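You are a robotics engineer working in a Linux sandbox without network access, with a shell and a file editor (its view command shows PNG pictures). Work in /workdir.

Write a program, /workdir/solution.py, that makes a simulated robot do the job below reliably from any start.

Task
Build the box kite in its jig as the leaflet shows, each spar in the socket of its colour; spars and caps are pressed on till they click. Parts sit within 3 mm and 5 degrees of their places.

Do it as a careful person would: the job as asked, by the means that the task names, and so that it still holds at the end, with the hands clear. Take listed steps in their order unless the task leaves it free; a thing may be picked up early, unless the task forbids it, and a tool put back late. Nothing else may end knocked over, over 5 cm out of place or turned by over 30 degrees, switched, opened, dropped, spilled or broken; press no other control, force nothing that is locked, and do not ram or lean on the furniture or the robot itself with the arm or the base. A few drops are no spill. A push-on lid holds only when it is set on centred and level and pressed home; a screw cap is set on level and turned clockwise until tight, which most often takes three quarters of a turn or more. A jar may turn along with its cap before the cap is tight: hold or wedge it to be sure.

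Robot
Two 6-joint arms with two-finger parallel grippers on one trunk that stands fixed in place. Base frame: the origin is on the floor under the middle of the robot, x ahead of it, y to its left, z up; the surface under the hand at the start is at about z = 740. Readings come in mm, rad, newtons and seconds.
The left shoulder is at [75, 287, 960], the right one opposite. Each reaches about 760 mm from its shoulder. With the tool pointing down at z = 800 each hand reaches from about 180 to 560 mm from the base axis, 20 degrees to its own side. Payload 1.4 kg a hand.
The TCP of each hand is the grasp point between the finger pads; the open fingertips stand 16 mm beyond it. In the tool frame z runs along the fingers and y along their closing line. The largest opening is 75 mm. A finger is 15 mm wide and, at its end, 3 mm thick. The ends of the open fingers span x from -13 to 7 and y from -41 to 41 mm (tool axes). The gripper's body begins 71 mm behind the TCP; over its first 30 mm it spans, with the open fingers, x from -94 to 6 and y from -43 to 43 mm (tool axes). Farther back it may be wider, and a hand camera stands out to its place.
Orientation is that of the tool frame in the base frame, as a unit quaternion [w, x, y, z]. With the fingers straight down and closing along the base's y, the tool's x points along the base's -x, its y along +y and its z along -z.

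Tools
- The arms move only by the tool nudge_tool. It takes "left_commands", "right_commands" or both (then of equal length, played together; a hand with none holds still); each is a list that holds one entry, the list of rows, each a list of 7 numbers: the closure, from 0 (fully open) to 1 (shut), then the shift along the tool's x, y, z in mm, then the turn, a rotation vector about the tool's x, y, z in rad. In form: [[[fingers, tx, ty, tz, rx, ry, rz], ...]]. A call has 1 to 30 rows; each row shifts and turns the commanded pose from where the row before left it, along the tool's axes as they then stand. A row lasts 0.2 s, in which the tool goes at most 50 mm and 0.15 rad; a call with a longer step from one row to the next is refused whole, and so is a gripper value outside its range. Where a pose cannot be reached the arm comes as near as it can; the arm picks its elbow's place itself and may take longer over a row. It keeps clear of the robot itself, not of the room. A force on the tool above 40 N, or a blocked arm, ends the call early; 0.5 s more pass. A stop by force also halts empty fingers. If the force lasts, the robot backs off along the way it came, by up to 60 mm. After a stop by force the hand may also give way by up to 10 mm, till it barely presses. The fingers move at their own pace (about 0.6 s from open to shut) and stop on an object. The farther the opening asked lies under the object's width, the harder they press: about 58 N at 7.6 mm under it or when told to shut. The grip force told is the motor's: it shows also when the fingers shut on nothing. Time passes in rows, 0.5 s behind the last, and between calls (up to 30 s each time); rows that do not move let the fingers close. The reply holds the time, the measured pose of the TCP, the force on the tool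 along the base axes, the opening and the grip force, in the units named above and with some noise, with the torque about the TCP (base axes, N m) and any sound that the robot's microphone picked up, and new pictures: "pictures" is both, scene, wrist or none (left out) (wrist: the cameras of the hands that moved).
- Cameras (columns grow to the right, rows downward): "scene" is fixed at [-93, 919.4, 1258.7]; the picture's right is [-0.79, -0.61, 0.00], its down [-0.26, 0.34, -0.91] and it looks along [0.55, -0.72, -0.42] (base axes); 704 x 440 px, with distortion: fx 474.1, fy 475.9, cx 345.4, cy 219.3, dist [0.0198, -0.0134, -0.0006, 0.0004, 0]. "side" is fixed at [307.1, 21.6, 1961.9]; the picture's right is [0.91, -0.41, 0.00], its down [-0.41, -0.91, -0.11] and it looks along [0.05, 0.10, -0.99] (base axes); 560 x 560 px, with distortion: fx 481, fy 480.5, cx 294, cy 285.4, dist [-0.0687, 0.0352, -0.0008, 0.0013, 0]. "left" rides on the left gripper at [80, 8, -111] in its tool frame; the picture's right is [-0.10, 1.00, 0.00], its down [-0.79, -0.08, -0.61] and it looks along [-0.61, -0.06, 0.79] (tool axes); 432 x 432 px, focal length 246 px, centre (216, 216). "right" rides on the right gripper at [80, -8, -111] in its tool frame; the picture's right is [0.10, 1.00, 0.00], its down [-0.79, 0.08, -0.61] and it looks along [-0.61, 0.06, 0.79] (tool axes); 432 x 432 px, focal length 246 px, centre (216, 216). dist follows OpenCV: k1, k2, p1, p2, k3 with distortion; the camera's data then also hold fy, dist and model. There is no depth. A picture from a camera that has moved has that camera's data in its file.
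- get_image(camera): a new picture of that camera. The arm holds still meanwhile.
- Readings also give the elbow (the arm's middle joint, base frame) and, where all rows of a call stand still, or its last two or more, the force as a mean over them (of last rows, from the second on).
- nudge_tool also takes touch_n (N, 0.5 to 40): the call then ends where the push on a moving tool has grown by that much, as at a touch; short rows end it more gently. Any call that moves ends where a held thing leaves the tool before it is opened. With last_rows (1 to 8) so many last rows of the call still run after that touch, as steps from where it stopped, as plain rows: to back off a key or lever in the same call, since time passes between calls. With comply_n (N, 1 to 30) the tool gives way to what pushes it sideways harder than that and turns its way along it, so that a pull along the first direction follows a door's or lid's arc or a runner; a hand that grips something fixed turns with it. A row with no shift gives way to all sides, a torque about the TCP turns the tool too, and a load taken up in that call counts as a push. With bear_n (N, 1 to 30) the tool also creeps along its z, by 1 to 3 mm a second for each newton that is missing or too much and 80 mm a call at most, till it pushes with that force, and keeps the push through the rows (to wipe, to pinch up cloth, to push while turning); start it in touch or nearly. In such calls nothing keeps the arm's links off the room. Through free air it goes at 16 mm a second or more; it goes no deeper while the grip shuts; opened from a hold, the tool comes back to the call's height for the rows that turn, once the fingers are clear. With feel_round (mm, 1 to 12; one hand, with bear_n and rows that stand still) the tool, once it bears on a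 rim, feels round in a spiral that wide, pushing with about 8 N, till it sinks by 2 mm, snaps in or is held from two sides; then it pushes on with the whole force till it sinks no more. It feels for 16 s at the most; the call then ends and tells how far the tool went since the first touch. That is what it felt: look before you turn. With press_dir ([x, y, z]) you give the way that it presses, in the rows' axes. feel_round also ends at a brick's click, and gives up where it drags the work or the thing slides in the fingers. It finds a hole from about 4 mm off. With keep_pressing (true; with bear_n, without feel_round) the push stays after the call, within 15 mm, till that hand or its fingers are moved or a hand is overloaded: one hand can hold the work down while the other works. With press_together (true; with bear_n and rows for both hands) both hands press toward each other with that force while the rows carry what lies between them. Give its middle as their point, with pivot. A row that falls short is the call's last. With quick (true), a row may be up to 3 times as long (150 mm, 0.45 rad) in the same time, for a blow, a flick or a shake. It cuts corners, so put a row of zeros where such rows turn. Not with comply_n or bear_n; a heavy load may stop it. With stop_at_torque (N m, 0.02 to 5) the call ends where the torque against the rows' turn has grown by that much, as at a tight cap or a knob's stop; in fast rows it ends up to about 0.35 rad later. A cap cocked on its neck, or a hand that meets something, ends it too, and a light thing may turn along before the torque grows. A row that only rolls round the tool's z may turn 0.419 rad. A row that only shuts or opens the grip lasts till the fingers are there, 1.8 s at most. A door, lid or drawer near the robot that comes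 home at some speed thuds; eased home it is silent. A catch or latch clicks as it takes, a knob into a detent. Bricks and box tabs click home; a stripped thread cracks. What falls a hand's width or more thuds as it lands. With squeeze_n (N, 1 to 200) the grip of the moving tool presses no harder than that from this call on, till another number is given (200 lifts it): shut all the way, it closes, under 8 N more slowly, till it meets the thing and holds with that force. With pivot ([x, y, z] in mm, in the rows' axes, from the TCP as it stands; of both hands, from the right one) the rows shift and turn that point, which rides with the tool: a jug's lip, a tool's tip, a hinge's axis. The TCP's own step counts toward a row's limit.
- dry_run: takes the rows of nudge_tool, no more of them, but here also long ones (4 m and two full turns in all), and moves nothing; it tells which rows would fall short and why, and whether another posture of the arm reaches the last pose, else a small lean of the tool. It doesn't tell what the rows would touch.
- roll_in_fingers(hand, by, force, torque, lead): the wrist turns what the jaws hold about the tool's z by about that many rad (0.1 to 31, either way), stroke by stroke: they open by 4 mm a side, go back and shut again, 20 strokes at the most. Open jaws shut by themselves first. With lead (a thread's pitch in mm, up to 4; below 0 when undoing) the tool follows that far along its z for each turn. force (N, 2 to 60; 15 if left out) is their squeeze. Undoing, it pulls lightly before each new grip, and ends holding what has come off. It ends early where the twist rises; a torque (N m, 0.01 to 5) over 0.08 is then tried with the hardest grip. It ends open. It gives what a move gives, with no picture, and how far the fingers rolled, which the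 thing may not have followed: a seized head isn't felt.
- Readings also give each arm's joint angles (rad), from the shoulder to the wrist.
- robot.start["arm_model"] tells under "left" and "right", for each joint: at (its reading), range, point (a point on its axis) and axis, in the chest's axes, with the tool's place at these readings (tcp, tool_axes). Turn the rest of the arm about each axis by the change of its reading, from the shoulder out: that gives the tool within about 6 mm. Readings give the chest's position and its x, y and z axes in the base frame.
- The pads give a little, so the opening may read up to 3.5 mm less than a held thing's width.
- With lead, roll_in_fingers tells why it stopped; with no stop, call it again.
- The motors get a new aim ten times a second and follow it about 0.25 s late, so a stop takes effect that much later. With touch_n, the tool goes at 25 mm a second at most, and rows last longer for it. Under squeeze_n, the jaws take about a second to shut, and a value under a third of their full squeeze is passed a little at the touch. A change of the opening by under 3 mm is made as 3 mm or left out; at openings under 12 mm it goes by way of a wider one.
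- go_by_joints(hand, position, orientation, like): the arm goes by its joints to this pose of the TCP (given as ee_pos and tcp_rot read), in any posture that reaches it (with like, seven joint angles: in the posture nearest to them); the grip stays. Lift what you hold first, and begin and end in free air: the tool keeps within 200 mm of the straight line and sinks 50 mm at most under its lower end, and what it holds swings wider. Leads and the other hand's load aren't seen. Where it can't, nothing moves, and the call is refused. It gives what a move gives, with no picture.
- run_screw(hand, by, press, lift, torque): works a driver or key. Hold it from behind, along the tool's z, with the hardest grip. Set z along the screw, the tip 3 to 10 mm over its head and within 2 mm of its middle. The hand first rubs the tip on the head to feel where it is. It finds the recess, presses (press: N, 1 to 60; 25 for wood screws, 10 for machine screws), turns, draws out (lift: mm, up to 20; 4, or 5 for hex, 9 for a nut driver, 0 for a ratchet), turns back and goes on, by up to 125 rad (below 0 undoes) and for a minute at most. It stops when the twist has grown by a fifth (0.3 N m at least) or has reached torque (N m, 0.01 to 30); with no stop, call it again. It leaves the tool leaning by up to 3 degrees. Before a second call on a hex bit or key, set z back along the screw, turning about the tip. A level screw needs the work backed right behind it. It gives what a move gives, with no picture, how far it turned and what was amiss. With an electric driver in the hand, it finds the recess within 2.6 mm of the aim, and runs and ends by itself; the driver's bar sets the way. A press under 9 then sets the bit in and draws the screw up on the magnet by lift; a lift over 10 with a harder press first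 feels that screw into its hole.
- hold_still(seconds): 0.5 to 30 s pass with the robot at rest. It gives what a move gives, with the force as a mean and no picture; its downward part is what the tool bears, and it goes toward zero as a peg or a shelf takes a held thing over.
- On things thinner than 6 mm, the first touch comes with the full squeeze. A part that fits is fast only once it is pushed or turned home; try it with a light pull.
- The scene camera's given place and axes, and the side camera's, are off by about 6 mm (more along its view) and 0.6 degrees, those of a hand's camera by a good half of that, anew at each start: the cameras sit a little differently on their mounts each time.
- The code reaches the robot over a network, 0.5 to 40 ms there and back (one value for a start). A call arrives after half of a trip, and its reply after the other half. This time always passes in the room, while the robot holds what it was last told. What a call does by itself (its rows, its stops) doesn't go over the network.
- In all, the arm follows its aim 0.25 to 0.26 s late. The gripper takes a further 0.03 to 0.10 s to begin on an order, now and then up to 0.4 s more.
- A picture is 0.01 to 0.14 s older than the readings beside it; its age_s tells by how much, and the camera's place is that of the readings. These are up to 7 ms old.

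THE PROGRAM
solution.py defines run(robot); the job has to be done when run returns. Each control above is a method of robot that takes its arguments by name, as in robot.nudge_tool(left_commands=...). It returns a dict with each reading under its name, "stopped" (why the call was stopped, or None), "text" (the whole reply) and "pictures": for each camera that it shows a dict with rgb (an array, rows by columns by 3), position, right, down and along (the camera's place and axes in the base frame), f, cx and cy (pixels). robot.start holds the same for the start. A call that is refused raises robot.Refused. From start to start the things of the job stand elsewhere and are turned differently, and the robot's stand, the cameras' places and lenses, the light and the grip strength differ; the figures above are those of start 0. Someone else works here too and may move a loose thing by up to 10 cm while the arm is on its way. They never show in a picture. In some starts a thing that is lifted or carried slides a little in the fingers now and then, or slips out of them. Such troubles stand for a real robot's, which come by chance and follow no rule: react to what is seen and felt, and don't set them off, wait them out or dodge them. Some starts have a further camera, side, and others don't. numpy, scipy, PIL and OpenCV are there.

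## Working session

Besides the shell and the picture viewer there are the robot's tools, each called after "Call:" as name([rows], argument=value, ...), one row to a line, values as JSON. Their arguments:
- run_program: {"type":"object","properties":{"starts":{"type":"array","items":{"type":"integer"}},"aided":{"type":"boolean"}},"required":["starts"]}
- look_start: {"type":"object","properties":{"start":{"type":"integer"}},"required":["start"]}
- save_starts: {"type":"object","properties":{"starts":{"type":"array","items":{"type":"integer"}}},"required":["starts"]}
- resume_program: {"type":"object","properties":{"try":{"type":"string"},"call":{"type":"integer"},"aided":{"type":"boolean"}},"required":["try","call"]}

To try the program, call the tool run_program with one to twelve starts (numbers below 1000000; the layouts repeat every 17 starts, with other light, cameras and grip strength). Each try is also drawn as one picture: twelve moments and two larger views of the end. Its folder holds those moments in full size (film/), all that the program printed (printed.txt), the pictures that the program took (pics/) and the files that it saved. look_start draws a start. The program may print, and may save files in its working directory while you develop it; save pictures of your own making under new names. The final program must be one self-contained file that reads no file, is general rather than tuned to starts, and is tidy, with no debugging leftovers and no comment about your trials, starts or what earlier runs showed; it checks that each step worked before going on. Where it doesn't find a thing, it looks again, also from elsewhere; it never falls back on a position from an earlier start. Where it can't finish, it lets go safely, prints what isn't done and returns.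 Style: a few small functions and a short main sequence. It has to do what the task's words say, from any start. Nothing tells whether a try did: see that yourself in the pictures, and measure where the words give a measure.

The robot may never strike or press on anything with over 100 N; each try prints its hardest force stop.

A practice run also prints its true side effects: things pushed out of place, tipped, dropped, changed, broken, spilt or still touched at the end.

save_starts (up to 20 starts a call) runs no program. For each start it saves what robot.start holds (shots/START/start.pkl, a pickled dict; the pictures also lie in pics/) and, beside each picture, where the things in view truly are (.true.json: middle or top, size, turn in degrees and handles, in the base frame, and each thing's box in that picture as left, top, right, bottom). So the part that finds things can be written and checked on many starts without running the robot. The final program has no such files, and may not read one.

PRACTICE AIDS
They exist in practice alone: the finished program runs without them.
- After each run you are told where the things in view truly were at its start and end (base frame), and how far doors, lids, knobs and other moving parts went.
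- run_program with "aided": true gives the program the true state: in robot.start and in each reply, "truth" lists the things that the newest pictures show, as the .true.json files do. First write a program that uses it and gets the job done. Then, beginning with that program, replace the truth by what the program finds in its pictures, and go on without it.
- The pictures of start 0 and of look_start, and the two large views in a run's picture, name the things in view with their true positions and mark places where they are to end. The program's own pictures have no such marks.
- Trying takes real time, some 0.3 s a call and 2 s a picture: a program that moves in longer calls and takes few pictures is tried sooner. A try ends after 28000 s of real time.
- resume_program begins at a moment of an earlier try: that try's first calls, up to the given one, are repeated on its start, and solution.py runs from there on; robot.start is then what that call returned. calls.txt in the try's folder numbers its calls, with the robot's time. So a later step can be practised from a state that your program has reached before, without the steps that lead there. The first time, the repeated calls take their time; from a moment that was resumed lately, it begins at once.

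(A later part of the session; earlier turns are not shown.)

```bash
cd /workdir; cat src/50* src/60*
```

```text
# ---------------------------------------------------------------- an arm

CAMERA_MOUNTS = {'left': (80.3, 7.37, -111.8, -0.4967, -0.5475, 1.6015),
                 'right': (80.8, -7.6, -110.7, -0.534, -0.484, 1.4153)}
OPEN = 75.0
STIFFNESS = np.array([80, 80, 80, 10, 10, 10.0])               # N m a rad
FRICTION = np.array([5, 13, 11, 9, 8, 8]) / 1000               # how far a joint trails its command
PLAY = np.array([2.8, 2, 2, 1.7, 2.8, 1.5]) / 1000             # how far a link is free on either side of its motor
TAKE_UP = np.array([0.4, 0.2, 0.2, 0.2, 0.2, 0.2])             # N m that take up that play
SAG = np.array([0.7, 0.95, 0.6, 3, 3, 3]) / 1000               # rad a N m


class Arm:
    """An arm with what is known of its errors.  `joints` are the links' true angles, `reading` the motors'."""

    def __init__(self, robot, side):
        self.robot, self.side = robot, side
        self.given_base = self.base = shift(60, 300 * SIDES[side], 960)
        self.mount = from_step(CAMERA_MOUNTS[side])
        self.offsets, self.sag, self.friction, self.cast = np.zeros(6), SAG, FRICTION, np.ones(3)
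        self.reading, self.play = np.zeros(6), np.zeros(6)
        self.opening, self.load, self.grip, self.clicked = OPEN, None, None, False
        limbs = [(link, *limb(*bar)) for link, *bar in LIMBS]
        self.limbs = [(link, Thing(side + ' arm', [solid])) for link, solid, _ in limbs]
        self.limb_balls = [(link, balls[2 * (link == 1):] * (1, 1, 1, 1.22)) for link, _, balls in limbs + [(6, 0, PALM_BALLS)]]
        self.note(robot.start)

    def told_pose(self, reading):
        return link_poses(self.given_base, reading)[-1]

    def note(self, reply):
        """Takes in the readings of a reply."""
        tool = shift(*reply[self.side + '_ee_pos'])
        tool[:3, :3] = Rotation.from_quat(np.roll(reply[self.side + '_tcp_rot'], -1)).as_matrix()
        reading = joints_for(self.given_base, tool)
        self.play = np.clip(self.play + (reading - self.reading) / PLAY, -1, 1)
        self.reading, self.gap, self.reply = reading, reply[self.side + '_finger_gap'], reply

    def true_joints(self, reading, play):
        """The links' angles.  `play` tells, from -1 to 1, which way each motor has last turned."""
        torques = weight_torques(reading) - STIFFNESS * FRICTION * play
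        return reading + self.offsets + self.sag * torques + PLAY * np.clip(torques / TAKE_UP, -1, 1)

    @property
    def joints(self):
        return self.true_joints(self.reading, self.play)

    @property
    def tool(self):
        return link_poses(self.base, self.joints)[-1]

    def reach(self, tools):
        """The joint angles for tool poses, and how far these stay inside the joints' ranges."""
        joints = joints_for(self.base, tools)
        motors = joints - self.offsets
        return joints, np.minimum(motors - JOINT_LOW, JOINT_HIGH - motors).min(-1)

    def body(self, joints, gap, hand_only=False):
        """The arm as things that hide others and stand in the way."""
        links = link_poses(self.base, joints)
        hand = [FINGER.at(links[-1] @ np.diag([1, sign, 1, 1]) @ shift(y=gap / 2)) for sign in (1, -1)]
        return hand + [PALM.at(links[-1])] + [thing.at(links[link]) for link, thing in self.limbs if not hand_only]

    def balls(self, joints, gap):
        """The middles and radii of balls that fill the arm."""
        fingers = [(6, (FINGER_BALLS + (0, gap / 2, 0, 0)) * (1, sign, 1, 1)) for sign in (1, -1)]
        links, groups = link_poses(self.base, joints), fingers + self.limb_balls
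        return (np.concatenate([apply(links[link], balls[:, :3]) for link, balls in groups], -2),
                np.concatenate([balls[:, 3] for _, balls in groups]))

    def follow(self, path, forces=(0, 0, 0), **options):
        """Goes through rows of joint angles, leading each joint by its friction and pushing with the forces."""
        path = np.array(path)
        links = link_poses(self.base, path)
        drags = []
        for joints in path:
            self.drag, self.aim = np.clip(self.drag + (joints - self.aim) / 0.001, -1, 1), joints
            drags.append(self.drag)
        motors = 2 * path - self.offsets - self.true_joints(path - self.offsets, np.array(drags))
        push = joint_torques(links, place(links[-1]), forces) * (1 / STIFFNESS + self.sag)
        commands = motors + push + self.trim + self.friction * drags
        self.send(self.told_pose(np.clip(commands, JOINT_LOW, JOINT_HIGH)), **options)

    def glide(self, path, gain=0.35):
        """Follows a path through free air, comes to rest, and learns from how far each joint fell short."""
        before = self.joints
        self.follow([*path, path[-1]])
        short = gain * np.clip(self.aim - self.joints, -0.01, 0.01) * (abs(self.aim - before) > 0.001)
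        self.trim, self.friction = self.trim + 0.55 * short, self.friction + 0.45 * short * self.drag
        self.aim = self.joints

    def line(self, goal, step):
        """Joint angles that take the tool straight to a pose, in steps of about so many mm."""
        start = link_poses(self.base, self.aim)[-1]
        move = as_step(inv(start) @ goal)
        count = int((norm(move[:3]) + 150 * norm(move[3:])) / step) + 2
        joints, room = self.reach(np.array([start @ from_step(part) for part in eased(0, move, count)]))
        if room.min() < -0.02:
            raise Trouble('the %s arm does not reach that far' % self.side)
        return joints

    def move(self, goal, step=8.0):
        self.glide(self.line(goal, step))

    def home_in(self, goal, points):
        """Comes straight down to a pose, again and again, till these points of the tool arrive right in line."""
        for _ in range(6):
            self.move(shift(z=12) @ goal, 3)
            self.glide(self.line(goal, 1.5), gain=0.5)
            off = norm((apply(self.tool, points) - apply(goal, points))[:, :2], axis=1).max()
            print('%.1f' % off, end=' ')  # dev
            if off < 1.1:
                break

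    def fingers(self, opening, **options):
        self.opening = opening
        self.send([self.command] * 3, **options)

    def rest(self):
        """Tells the arm to stay where it is, so that its command is known again."""
        self.command = self.told_pose(self.reading)
        turned = np.roll(Rotation.from_matrix(self.command[:3, :3]).as_quat(), 1)
        self.note(self.robot.go_by_joints(hand=self.side, position=place(self.command).tolist(), orientation=turned.tolist(),
                                          like=self.reply[self.side + '_joint angles']))
        self.aim, self.drag, self.trim = self.joints, np.zeros(6), np.zeros(6)

    def send(self, tools, **options):
        """Sends commanded tool poses as rows."""
        rows = []
        for tool in tools:
            step = as_step(inv(self.command) @ tool)
            count = int(max(norm(step[:3]) / 48, norm(step[3:]) / 0.14)) + 1
            for between in [self.command @ from_step(step * (k + 1) / count) for k in range(count)]:
                rows.append([float(1 - self.opening / OPEN), *as_step(inv(self.command) @ between).tolist()])
                self.command = between
        for first in range(0, len(rows), 30):
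            self.note(self.robot.nudge_tool(**{self.side + '_commands': [rows[first:first + 30]]}, **options))
            self.clicked |= 'snap' in self.reply['text'] or 'click' in self.reply['text']
            if self.reply['stopped'] or 'out of reach' in self.reply['text']:
                print('STOP', self.reply['stopped'])  # dev
                self.rest()
                raise Trouble('the %s arm was stopped' % self.side)
# ---------------------------------------------------------------- moving about the bench

JOINT_REACH = np.array([500, 500, 400, 320, 320, 320.0])       # mm of travel that a rad counts for
RAISED = np.array([0, -0.25, 1.55, 1.3, 0, 0])                  # joint angles with the hand drawn up
BENT = 0.8                                                     # with a straighter elbow the readings are less true
BERTH = Thing('berth', [rod(170, 0, 60)])                       # where someone may have moved a loose cell to
MARGIN = 18.0                                                  # kept from everything while travelling


def travel_length(a, b):
    return norm((a - b) * JOINT_REACH, axis=-1)


class Bench:
    """The two arms and all that is known of the things round them."""

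    def __init__(self, robot):
        self.robot, self.random = robot, np.random.default_rng(1)
        self.arms = [Arm(robot, side) for side in SIDES]
        self.jig = Thing('jig', jig_solids())
        self.parts = ([Part('spar', colour) for colour in CORNERS] + [Part('cell', 'red'), Part('cell', 'yellow')]
                      + [Part(kind) for kind in ['cross'] + 4 * ['tube'] + 4 * ['cap']])
        self.furniture = {}

    def other(self, arm):
        return self.arms[arm is self.arms[0]]

    def missing(self):
        return [part for part in self.parts if part.pose is None]

    def scene(self, without=()):
        """Everything whose pose is known."""
        for arm in self.arms:
            if arm.load:
                arm.load.pose = arm.tool @ arm.grip
        return [thing for thing in [TABLE, SHELF, self.jig, *self.parts, *self.furniture.values()]
                if thing.pose is not None and thing not in without]

    def clearance(self, arm, joints, gap, things):
        """How far the arm stays from itself and from each thing, for rows of joint angles."""
        middles, radii = arm.balls(joints, gap)
        links = link_poses(arm.base, joints)
        shoulder, elbow = place(links[1])[:, None], place(links[2])[:, None]
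        off_axis = ((place(links[4]) - place(links[0])) * links[0][:, :3, 0]).sum(1)
        hand = middles[:, radii < 25] - shoulder
        along = np.clip((hand * unit(elbow - shoulder)).sum(-1, keepdims=True), -60, UPPER_ARM)
        off_arm = (norm(hand - along * unit(elbow - shoulder), axis=-1) - radii[radii < 25]).min(1)
        gaps = [np.minimum(off_arm - 45, off_axis - 70)]
        for thing in things:
            far = np.broadcast_to(radii + 35, middles.shape[:2]).ravel()
            gaps.append((thing.distance(middles.reshape(-1, 3), far).reshape(middles.shape[:2]) - radii).min(1))
        return np.minimum(gaps, 35)

    def part_clearance(self, part, poses, things):
        """For poses of a part, how far it stays from the things."""
        points = apply(poses, part.skin)
        return np.min([thing.distance(points.reshape(-1, 3), 35).reshape(points.shape[:2]).min(1) for thing in things], 0)

    def route(self, arm, start, goal, things, patience):
        """Joint angles to go through in straight lines, found by growing paths from both ends."""
        def room(joints):
            gaps = self.clearance(arm, joints, max(arm.gap, arm.opening), things).min(0)
            if arm.load:
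                poses = link_poses(arm.base, joints)[-1] @ arm.grip
                gaps = np.minimum(gaps, self.part_clearance(arm.load, poses, things + [SHOULDERS]))
            return gaps

        def advance(a, b):
            path = np.linspace(a, b, int(travel_length(a, b) / 12) + 2)
            needed = np.minimum(ends[0] + 0.1 * travel_length(path, start), ends[1] + 0.1 * travel_length(path, goal))
            tight = room(path) < np.minimum(needed, MARGIN)
            return path[tight.argmax() * 2 // 3] if tight.any() else b

        ends, trees = room(np.array([start, goal])) - 3, ([[start]], [[goal]])
        for attempt in range(patience):
            near, far = trees[attempt % 2], trees[1 - attempt % 2]
            path = near[self.random.integers(len(near))]
            if attempt:
                lure = path[-1] + self.random.random() * (RAISED - path[-1]) * (0, 1, 1, 1, 0.5, 0.5)
                lure += self.random.normal(0, 0.5 * self.random.random(), 6)
                path = path + [advance(path[-1], np.clip(lure, JOINT_LOW + 0.1, JOINT_HIGH - 0.1))]
                if travel_length(path[-1], path[-2]) < 15:
                    continue
                near.append(path)
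            rest = min(far, key=lambda other: travel_length(other[-1], path[-1]) * self.random.uniform(1, 2))
            if advance(path[-1], rest[-1]) is rest[-1]:
                stops, short = (rest + path[::-1] if attempt % 2 else path + rest[::-1]), [start]
                while len(stops) > 1:
                    skip = max(k for k in range(1, len(stops)) if k == 1 or advance(stops[0], stops[k]) is stops[k])
                    stops = stops[skip:]
                    short.append(stops[0])
                return short
        raise NoWay('the %s arm finds no free way' % arm.side)

    def travel(self, arm, goal, patience=400):
        """Takes an arm to these joint angles, round everything."""
        other = self.other(arm)
        things = self.scene([arm.load]) + other.body(other.joints, other.gap)
        stops = self.route(arm, arm.joints, goal, things, patience)
        for a, b in zip(stops, stops[1:]):
            arm.glide(eased(a, b, int(travel_length(a, b) / 30) + 3))

    def park(self, arm):
        goal = RAISED + (0.9 * SIDES[arm.side], 0, 0, 0, 0, 0)
        if travel_length(arm.joints, goal) > 30:
            self.travel(arm, goal)

    def look(self, arm, joints=None):
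        """A picture from a hand, after going to these joint angles."""
        if joints is not None:
            self.travel(arm, joints)
        arm.send([arm.command], pictures='wrist')
        self.other(arm).note(arm.reply)
        return View(arm, arm.reply['pictures'][arm.side], self.arms)

    def viewpoints(self, arm, target, distances, roll=0.5, through=()):
        """Random joint angles, clear of everything, from which the hand's camera sees a point; and its places."""
        def spread(low, high):
            return self.random.uniform(low, high, 4000)

        bearing = np.arctan2(*(target - place(arm.base))[1::-1])
        spots = place(arm.mount) + spread(*distances)[:, None] * unit(np.c_[spread(-0.45, -0.2), spread(-0.3, 0.3),
                                                                            spread(1, 1)])
        tools = (shift(*target) @ turn('z', bearing + spread(-1.6, 1.6)) @ turn('y', np.pi - spread(-0.5, 1.4))
                 @ turn('z', spread(-roll, roll)) @ shift(*-spots.T))
        (joints, room), eyes, other = arm.reach(tools), place(tools @ arm.mount), self.other(arm)
        good, robot = (room > 0.05) & (joints[:, 2] > BENT), other.body(other.joints, other.gap)
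        for thing in self.scene(through) + robot:
            good[good] = ~thing.hides(target, eyes[good], 0.5)
        if good.any():
            berths = [BERTH.at(part.pose) for part in self.parts
                      if part.kind == 'cell' and part.pose is not None and part.pose[2, 3] < SOCKET_Z - 10]
            good[good] = self.clearance(arm, joints[good], OPEN, self.scene([arm.load]) + robot + berths).min(0) > 25
        return joints[good], eyes[good]

    def observe(self, arm, point, count, distances, through=(), others=()):
        """Pictures of a point, from directions that differ from each other and from those of other eyes."""
        joints, eyes = self.viewpoints(arm, point, distances, 0.9, through)
        merit, views = np.minimum(eyes[:, 2] - TABLE_Z - 180, 0) / 150 - norm(eyes - point, axis=1) / 400, []
        for _ in range(min(count + 15, len(joints))):
            sines = [norm(np.cross(unit(eyes - point), unit(eye - point)), axis=1)
                     for eye in [*others, *(place(view.camera) for view in views)]]
            worth = merit - travel_length(joints, arm.joints) / 2500 + (np.min(sines, 0) if sines else 0)
            goal = joints[worth.argmax()]
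            try:
                self.travel(arm, goal, patience=25)
                views.append(self.look(arm))
            except NoWay:
                merit -= travel_length(joints, goal) < 350
            if len(views) == count:
                break
        return views
```

```bash
cd /workdir; cat src/65* src/70* src/75*
```

```text
# ---------------------------------------------------------------- learning the arms' errors

# for the left hand: its bearing from the shoulder, its heading, how far out it is, its lean
SURVEY = [(0.7, 0.3, 230, -0.2), (0.4, 0.1, 330, 0.2), (0.2, 1.0, 260, -0.1), (0, 0, 200, -0.15),
          (-0.1, -0.6, 330, 0.15), (-0.5, 0.3, 340, 0.2), (-0.7, -0.7, 240, -0.2), (-1.1, -0.4, 300, -0.2),
          (-0.8, -0.2, 400, 0.3), (-0.7, -1.2, 370, 0.1)]


def survey(bench, scatter=0.0):
    """Pictures of the whole table, taken from high above its near edge."""
    views = []
    for arm in bench.arms:
        bench.park(bench.other(arm))
        arm.opening, sign = OPEN, SIDES[arm.side]
        for bearing, heading, out, lean in bench.random.normal(SURVEY, scatter * np.array([0.15, 0.2, 20, 0.1])):
            tool = (arm.base @ turn('z', sign * bearing) @ shift(out, 0, 90)
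                    @ turn('z', sign * (heading - bearing)) @ turn('y', np.pi - lean))
            joints = np.clip(arm.reach(shift(z=[0, 25, 50]) @ tool)[0], JOINT_LOW + 0.1, JOINT_HIGH - 0.1)
            clear = bench.clearance(arm, joints, OPEN, bench.scene()).min(0) > MARGIN
            if clear.any():
                views.append(bench.look(arm, joints[clear][0]))
    return views


def calibrate_camera(arm, views):
    """Finds the camera's colour cast and its place on the hand from how it sees the grey fingers."""
    view = copy.copy(next(view for view in views if view.arm is arm))
    view.rgb = np.uint8(np.percentile([each.rgb for each in views if each.arm is arm], 60, axis=0))
    view.lab = cv2.cvtColor(np.float32(view.rgb) / 255, cv2.COLOR_RGB2Lab)
    column, row = view.project(apply(view.tool, (-10, 0, -85)))[0].astype(int)
    grey = view.rgb[row - 30:row + 30, column - 60:column + 60].mean((0, 1))
    arm.cast = grey / grey.mean()
    view.refresh()
    view.robot = []
    fingers = Thing('fingers', [Solid((solid.corners + (0, OPEN / 2, 0)) * (1, sign, 1), 'black')
                                for solid in FINGER.solids for sign in (1, -1)] + PALM.solids, view.tool)
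    fit([(fingers, view.camera, (2, 2, 5, 0.004, 0.004, 0.004))], [view], [], reach=24, slack=0.01)
    arm.mount = inv(fingers.pose) @ view.camera
    arm.mount_guess = arm.mount, np.linalg.cholesky(fingers.doubt + np.diag([0.04] * 3 + [1e-6] * 3))


def sight_jig(bench, view, off):
    """The jig, which may be off by so much, as one view alone shows it; or None."""
    view.refresh()
    guesses = ([bench.jig.pose] if bench.jig.pose is not None else
               Evidence([view]).guesses(bench.jig, shift(z=SOCKET_Z) @ turn('z', np.arange(0, 6.28, 0.08)), 1, 6))
    for guess in guesses:
        jig = bench.jig.at(guess)
        fit([(jig, guess, np.repeat((off, off / 200), 3))], [view], bench.scene([bench.jig]), reach=off, slack=0.1)
        sockets = apply(jig.pose, [(x, y, 2) for x, y in CORNERS.values()])
        if jig.support > 0.5 and view.sees(sockets, bench.scene([bench.jig])).sum() >= 3:
            weights = inv(np.linalg.cholesky(jig.doubt + np.diag([0.06] * 3 + [4e-6] * 3)))
            return view, inv(view.camera) @ jig.pose, weights
    return None


def calibrate_arms(bench, views, off):
    """Finds the errors of both arms, and the jig's pose, with which all views of the jig agree best."""
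    sightings = [sighting for sighting in (sight_jig(bench, view, off) for view in views) if sighting]
    if {view.arm for view, _, _ in sightings} != set(bench.arms):
        raise Trouble('the jig is not seen by both hands')
    first = np.median([as_step(view.camera @ seen) for view, seen, _ in sightings], 0) * (1, 1, 0, 0, 0, 1)
    data = [list(map(np.array, zip(*[(*view.stances[arm][:2], seen, weights)
                                     for view, seen, weights in sightings if view.arm is arm]))) for arm in bench.arms]

    def misfit(values):
        bench.jig.pose = shift(z=SOCKET_Z) @ from_step(first + values[:6] * (50, 50, 0.01, 0.001, 0.001, 0.3))
        errors = [values]
        for arm, own, (readings, plays, seen, weights) in zip(bench.arms, values[7:].reshape(2, 4, 6), data):
            arm.offsets = own[0] * (0.008, 0.01, 0.01, 0.06, 0.03, 0.06)
            arm.base = (shift((WRIST + HAND[2]) * arm.offsets[3], 0, 10 * values[6]) @ arm.given_base
                        @ from_step(own[1] * (4, 3, 3, 0.003, 0.015, 0)))
            arm.sag = SAG * (1 + 0.5 * own[2])
            arm.mount = arm.mount_guess[0] @ from_step(arm.mount_guess[1] @ own[3])
            jigs = link_poses(arm.base, arm.true_joints(readings, plays))[-1] @ arm.mount @ seen
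            errors.append(np.einsum('nij,nj->ni', weights, as_step(inv(bench.jig.pose) @ jigs)).ravel())
        return np.concatenate(errors)

    left = misfit(least_squares(misfit, np.zeros(55), loss='soft_l1', f_scale=2, max_nfev=40).x)
    print('cal', [len(d[0]) for d in data], len(views), 'rms', np.sqrt((left[55:]**2).mean()).round(2), np.abs(left).max().round(1), as_step(bench.jig.pose).round(3), [np.degrees(arm.offsets).round(2) for arm in bench.arms])  # dev
    for view in views:
        view.refresh()


def close_views(bench, arm, count):
    """Pictures of the jig from postures that differ as much as they can."""
    bench.park(bench.other(arm))
    joints, _ = bench.viewpoints(arm, place(bench.jig.pose), (230, 400), roll=1.5)
    chosen = [arm.joints]
    for _ in range(count):
        chosen.append(joints[np.min([travel_length(joints, each) for each in chosen], 0).argmax()])
    views, chosen = [], chosen[1:]
    while chosen:
        views.append(bench.look(arm, chosen.pop(travel_length(np.array(chosen), arm.joints).argmin())))
    return views
# ---------------------------------------------------------------- finding things

def resting_poses(part):
    """The ways in which a part may stand or lie on the table, over the origin."""
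    def lying(count, tilt=np.pi / 2):
        return (shift(z=TABLE_Z + part.high[0] + 1) @ turn('z', np.linspace(0, 2 * np.pi, count, endpoint=False))
                @ turn('y', tilt) @ shift(z=-part.height / 2))

    if part.kind in ('cell', 'cross'):
        return [shift(z=TABLE_Z) @ turn('z', np.linspace(0, np.pi / 2, 24, endpoint=False))]
    if part.kind == 'cap':
        return [lying(1, np.radians([90, 123]))]
    return [shift(z=[TABLE_Z + 8]), lying({'spar': 150, 'tube': 30}[part.kind])]


def nearest_views(bench, part, views, count):
    points = apply(part.pose, [point for point, _, _ in part.probes()])
    worth = [view.sees(points, bench.scene([part])).mean() / norm(place(view.camera) - part.middle) for view in views]
    return [views[k] for k in np.argsort(worth)[::-1][:count] if worth[k] > 0]


def refine(bench, part, views, off=4.0):
    """Fits a resting part, which may be off by so much, to the views."""
    tilt, yaw = {'spar': (0.04, 0.04), 'tube': (0.04, 0.1), 'cap': (0.15, 0.4)}.get(part.kind, (0.002, 0.06))
    part.support = 0.0
    if views:
        fit([(part, shift(*part.middle), (off, off, 1.3, tilt, tilt, yaw))], views, bench.scene(), reach=3 + off)


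def orient_cap(bench, cap, views):
    """Fits a cap whose place is roughly known, whichever way it lies or stands."""
    middle, tries = cap.middle, []
    for yaw, tilt in [(yaw, 1.8) for yaw in np.arange(6) * np.pi / 3] + [(0, 0), (0, np.pi)]:
        cap.pose = shift(*middle) @ turn('z', yaw) @ turn('y', tilt) @ shift(z=-cap.height / 2)
        refine(bench, cap, views, 3.0)
        tries.append((cap.support, cap.pose))
    cap.support, cap.pose = max(tries, key=lambda each: each[0])


def find(bench, parts, evidence):
    """Gives poses to as many of these like parts, where they have none, as the evidence shows."""
    def accept(least):
        for support, pose, middle in sorted(found, key=lambda each: -each[0]):
            if missing and support > least and all(part in missing or norm(part.middle - middle) > 12 for part in parts):
                missing.pop().pose = pose
        return not missing

    scout, found, missing = copy.copy(parts[0]), [], [part for part in parts if part.pose is None]
    enough, tabletop = 0.62 if scout.kind == 'tube' else 0.5, bench.furniture.get('tabletop')
    passable = ['rack', 'board'] + ['tabletop'] * (scout.kind in ('cell', 'cross'))
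    solid = bench.scene([TABLE] + [bench.furniture.get(name) for name in passable])
    for rests in resting_poses(scout):
        guesses = [] if accept(enough + 0.08) else evidence.guesses(scout, rests, 60, 6 if scout.kind == 'spar' else 3)
        guesses = [pose for pose in guesses if not tabletop or tabletop.inland(place(pose)) > -scout.height / 2 - 15]
        for pose in [pose for pose in guesses if bench.part_clearance(scout, pose[None], solid)[0] > -3][:15]:
            if not accept(enough + 0.08):
                scout.pose = pose
                views = nearest_views(bench, scout, evidence.views, 6)
                (orient_cap if scout.kind == 'cap' else refine)(bench, scout, views)
                found.append((scout.support * len(views) / (len(views) + 0.5), scout.pose, scout.middle))
    print('  find', scout.name, len(found), [(round(float(s), 2), m.round().astype(int).tolist()) for s, _, m in sorted(found, key=lambda each: -each[0])[:len(parts) + 1]])  # dev
    accept(enough)


def find_holder(bench, name, solids, parts, views):
    """Adds the stand in which these parts stand in a row to the furniture."""
    feet = np.array([place(part.pose)[:2] for part in parts if part.pose is not None and part.pose[2, 2] > 0.9])
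    if len(feet) > 1:
        along = np.linalg.svd(feet - feet.mean(0))[2][0]
        tries = [Thing(name, solids, shift(*feet.mean(0), TABLE_Z) @ turn('z', yaw - np.arctan2(*along)))
                 for yaw in (0, np.pi)]
        for holder in tries:
            fit([(holder, holder.pose, (4, 4, 0.5, 0.001, 0.001, 0.05))], views, bench.scene([bench.furniture.get(name)]))
        bench.furniture[name] = max(tries, key=lambda holder: holder.support)


def find_loose_parts(bench, views, kinds=tuple(KINDS)):
    """Looks in the views for all parts of these kinds whose pose isn't known."""
    names = dict.fromkeys(part.name for part in bench.missing() if part.kind in kinds)
    known = [part for part in bench.parts if part.pose is not None and (part.seat is not None or part.kind == 'cell')]
    evidence = names and Evidence(views, known)
    for name in names:
        find(bench, [part for part in bench.parts if part.name == name and part.seat is None], evidence)


def take_stock(bench, views):
    """Checks the loose parts that are known, and finds the others, their stands and whatever else is on the table."""
    for part in [part for part in bench.parts if part.seat is None and part.pose is not None]:
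        refine(bench, part, nearest_views(bench, part, views, 8))
        if part.support < 0.5:
            print('  gone', part.name, part.middle.round(), round(part.support, 2))  # dev
            part.lose()
    find_loose_parts(bench, views, ['cell'])
    find_loose_parts(bench, views, ['spar', 'cross', 'tube'])
    for name, solids, kind in (('rack', rack_solids(), 'spar'), ('board', board_solids(), 'tube')):
        find_holder(bench, name, solids, [part for part in bench.parts if part.kind == kind and part.seat is None], views)
    bench.furniture['tabletop'] = Tabletop(views, bench.scene([TABLE]))
    find_loose_parts(bench, views)
# ---------------------------------------------------------------- choosing how to hold a part

SPAR_TOP = HEIGHTS['spar'] - SOCKET_DEPTH
OPENINGS = {'spar': 30.0, 'cell': 24.0, 'tube': 34.0, 'cross': 30.0, 'cap': 38.0}
LIFTS = {'spar': 62.0, 'cell': 30.0, 'tube': 30.0, 'cross': 30.0, 'cap': 25.0}
HOVER, THREADED, STAND_OFF = 35.0, 20.0, 45.0
# the point on the part (x, y, z), the hand's heading and lean there, how far that point lies beyond the TCP
GRIPS = {
    'spar': (0, 0, (246, 220, 190, 150), 0, np.radians(range(20, 121, 10)), (4, 10)),
    'cell': (65, (-25, 0, 25), 60, (-np.pi / 2, np.pi / 2), np.radians(range(-20, 61, 10)), 4),
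    'tube': (0, 0, 50, 0, np.radians(range(0, 121, 10)), 8),
    'cross': ((30, 45), 0, 8, (0, np.pi), np.radians(range(-20, 46, 5)), 9),
    'cap': (0, 0, 11, 0, np.radians(range(0, 131, 10)), 9)}
Plan = collections.namedtuple('Plan', 'cost arm part hold seat')


def grips(part):
    """The tool's poses, in the part's frame, with which the part can be put on."""
    x, y, z, heading, lean, depth = grid(*GRIPS[part.kind])
    return (turn('z', np.pi / 4 * (part.kind == 'cross')) @ shift(x, y, z) @ turn('z', heading)
            @ turn('y', np.pi - lean) @ shift(z=-depth))


def symmetries(part):
    """The turns that leave a part as it is."""
    return turn('z', QUARTERS if part.kind in ('cell', 'cross') else np.radians(range(0, 360, 10)))


def run_in(part, seat):
    """How far a part goes from its first touch to its seat."""
    return SOCKET_DEPTH if part.kind == 'spar' else SPAR_TOP - seat[2, 3]


def awkwardness(bench, arm, stages, gap, things):
    """How near each of many moves comes to joint limits and things; infinite if it can't be made.

    The stages are arrays of tool poses, one for each stage of the moves.
    """
    joints, room = arm.reach(np.array(stages))
    costs = (np.clip(1 - room / 0.25, 0, 1)**2 + 3 * np.maximum(BENT - joints[..., 2], 0)).max(0)
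    costs[room.min(0) < 0.02] = np.inf
    for stage in joints:
        left = np.isfinite(costs)
        if left.any():
            gaps = bench.clearance(arm, stage[left], gap, things)
            costs[left] += np.where(gaps.min(0) > -0.5, (np.clip(1 - gaps / 15, 0, 1)**2).sum(0), np.inf)
    return costs


def pick_costs(bench, arm, part, tools, things):
    """The cost of coming to each of the tool poses with open fingers and of lifting the part from there."""
    stages = [tools, tools @ shift(z=-STAND_OFF / 2), tools @ shift(z=-STAND_OFF)]
    others = [thing for thing in things if thing is not part]
    return (awkwardness(bench, arm, stages, OPENINGS[part.kind], things)
            + awkwardness(bench, arm, [shift(z=LIFTS[part.kind]) @ tools], OPENINGS[part.kind], others))


def place_costs(bench, arm, part, seat, holds):
    """For each symmetry and hold, the cost of putting a part on, and how far over its seat it is let go."""
    tools = bench.jig.pose @ seat @ symmetries(part)[:, None] @ holds
    gap, things, way = OPENINGS[part.kind], bench.scene([part]), run_in(part, seat)
    entering = awkwardness(bench, arm, [shift(z=way + HOVER) @ tools, shift(z=way) @ tools], gap, things)
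    entering += np.arccos(-tools[..., 2, 2].clip(-1, 1)) * (part.kind in ('spar', 'cap'))
    best, slides = np.full(entering.shape, np.inf), np.zeros(entering.shape)
    for slide in [*np.arange(way - THREADED, 10, -15), 0]:
        going, costs = np.isfinite(entering), entering + slide / 30
        lowered = shift(z=slide) @ tools[going]
        costs[going] += awkwardness(bench, arm, [lowered, lowered @ shift(z=-STAND_OFF)], gap, things)
        entering[np.isinf(costs)] = np.inf
        best, slides = np.minimum(best, costs), np.where(costs < best, slide, slides)
    return best, slides


def free_seats(bench, part, height):
    """The places at this height over the sockets where a part may still go."""
    spots = ([CORNERS[part.colour]] if part.kind == 'spar' else CORNERS.values() if part.kind in ('tube', 'cap')
             else [(0, 0)])
    taken = [tuple(place(each.seat)) for each in bench.parts if each.seat is not None]
    return [shift(x, y, height) for x, y in spots if (x, y, height) not in taken]


def cheapest(plans):
    return min((plan for plan in plans if np.isfinite(plan.cost)), key=lambda plan: plan.cost, default=None)


def best_plan(bench, parts, height):
    """The least awkward way to take one of the parts straight to a seat, or None."""
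    plans = []
    for arm, part in itertools.product(bench.arms, parts):
        holds = symmetries(part)[:, None] @ grips(part)
        picks = pick_costs(bench, arm, part, part.pose @ holds, bench.scene())
        usable = np.flatnonzero(np.isfinite(picks.min(0)))
        holds, picks = holds[picks.argmin(0)[usable], usable], picks.min(0)[usable]
        for seat in free_seats(bench, part, height) if len(usable) else []:
            costs = picks + place_costs(bench, arm, part, seat, holds)[0].min(0)
            costs -= norm(place(bench.jig.pose @ seat)[:2]) / 100             # far seats first
            plans.append(Plan(costs.min(), arm, part, holds[costs.argmin()], seat))
    return cheapest(plans)


def any_pick(bench, parts, things):
    """The least awkward way to pick up one of the parts, if only to lay it elsewhere, or None."""
    plans = []
    for arm, part in itertools.product(bench.arms, parts):
        holds = grips(part)
        if part.kind not in ('cell', 'cross'):
            lean, roll = grid(np.radians(range(0, 360, 10)), np.radians(range(-60, 91, 30)) if part.kind == 'cap' else 0)
            holds = shift(z=part.height / 2) @ turn('y', lean) @ turn('z', roll) @ shift(z=-10)
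        holds = np.concatenate(symmetries(part)[:, None] @ holds)
        costs = pick_costs(bench, arm, part, part.pose @ holds, things)
        skew, slant = holds[:, 2, 1]**2, (part.pose @ holds)[:, 2, :2]**2
        costs += skew * (6.5 - 6 * skew) + slant @ (1, 8)
        plans.append(Plan(costs.min(), arm, part, holds[costs.argmin()], None))
    return cheapest(plans)


def better_place(bench, arm, things):
    """A pose on the table for the held part, from which it can be taken from above and stood up."""
    part, (x, y, yaw) = arm.load, bench.random.uniform((270, -450, 0), (560, 550, 2 * np.pi), (6000, 3)).T
    rests = np.concatenate(resting_poses(part)[-1][:2, None] @ symmetries(part))
    rest = rests[((rests @ inv(arm.grip))[:, 2, 2] - 0.3 * rests[:, 2, 2]).argmin()]
    spots = shift(x, y) @ turn('z', yaw)
    spots = spots[bench.part_clearance(part, spots @ rest, [thing for thing in things if thing is not TABLE]) > 25]
    costs = pick_costs(bench, arm, part, spots @ shift(z=3) @ rest @ inv(arm.grip), things)
    spots, costs = spots[np.isfinite(costs)], costs[np.isfinite(costs)]
    if not len(spots):
        raise NoWay('there is no place to lay the %s' % part.name)
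    tools = spots @ shift(z=TABLE_Z + 20) @ turn('y', np.pi - 0.8 * min(rest[2, 2], 0))
    again = [pick_costs(bench, each, part, tools @ turn('z', roll), things) + 3 * abs(roll) + (each.side == 'left')
             for each in bench.arms for roll in (0, -1.2, 1.2)]
    costs += np.minimum(np.min(again, 0), 10)
    print('  better', len(spots), costs.min().round(2), np.min(again, 0)[costs.argmin()].round(2))  # dev
    return spots[costs.argmin()] @ rest
```

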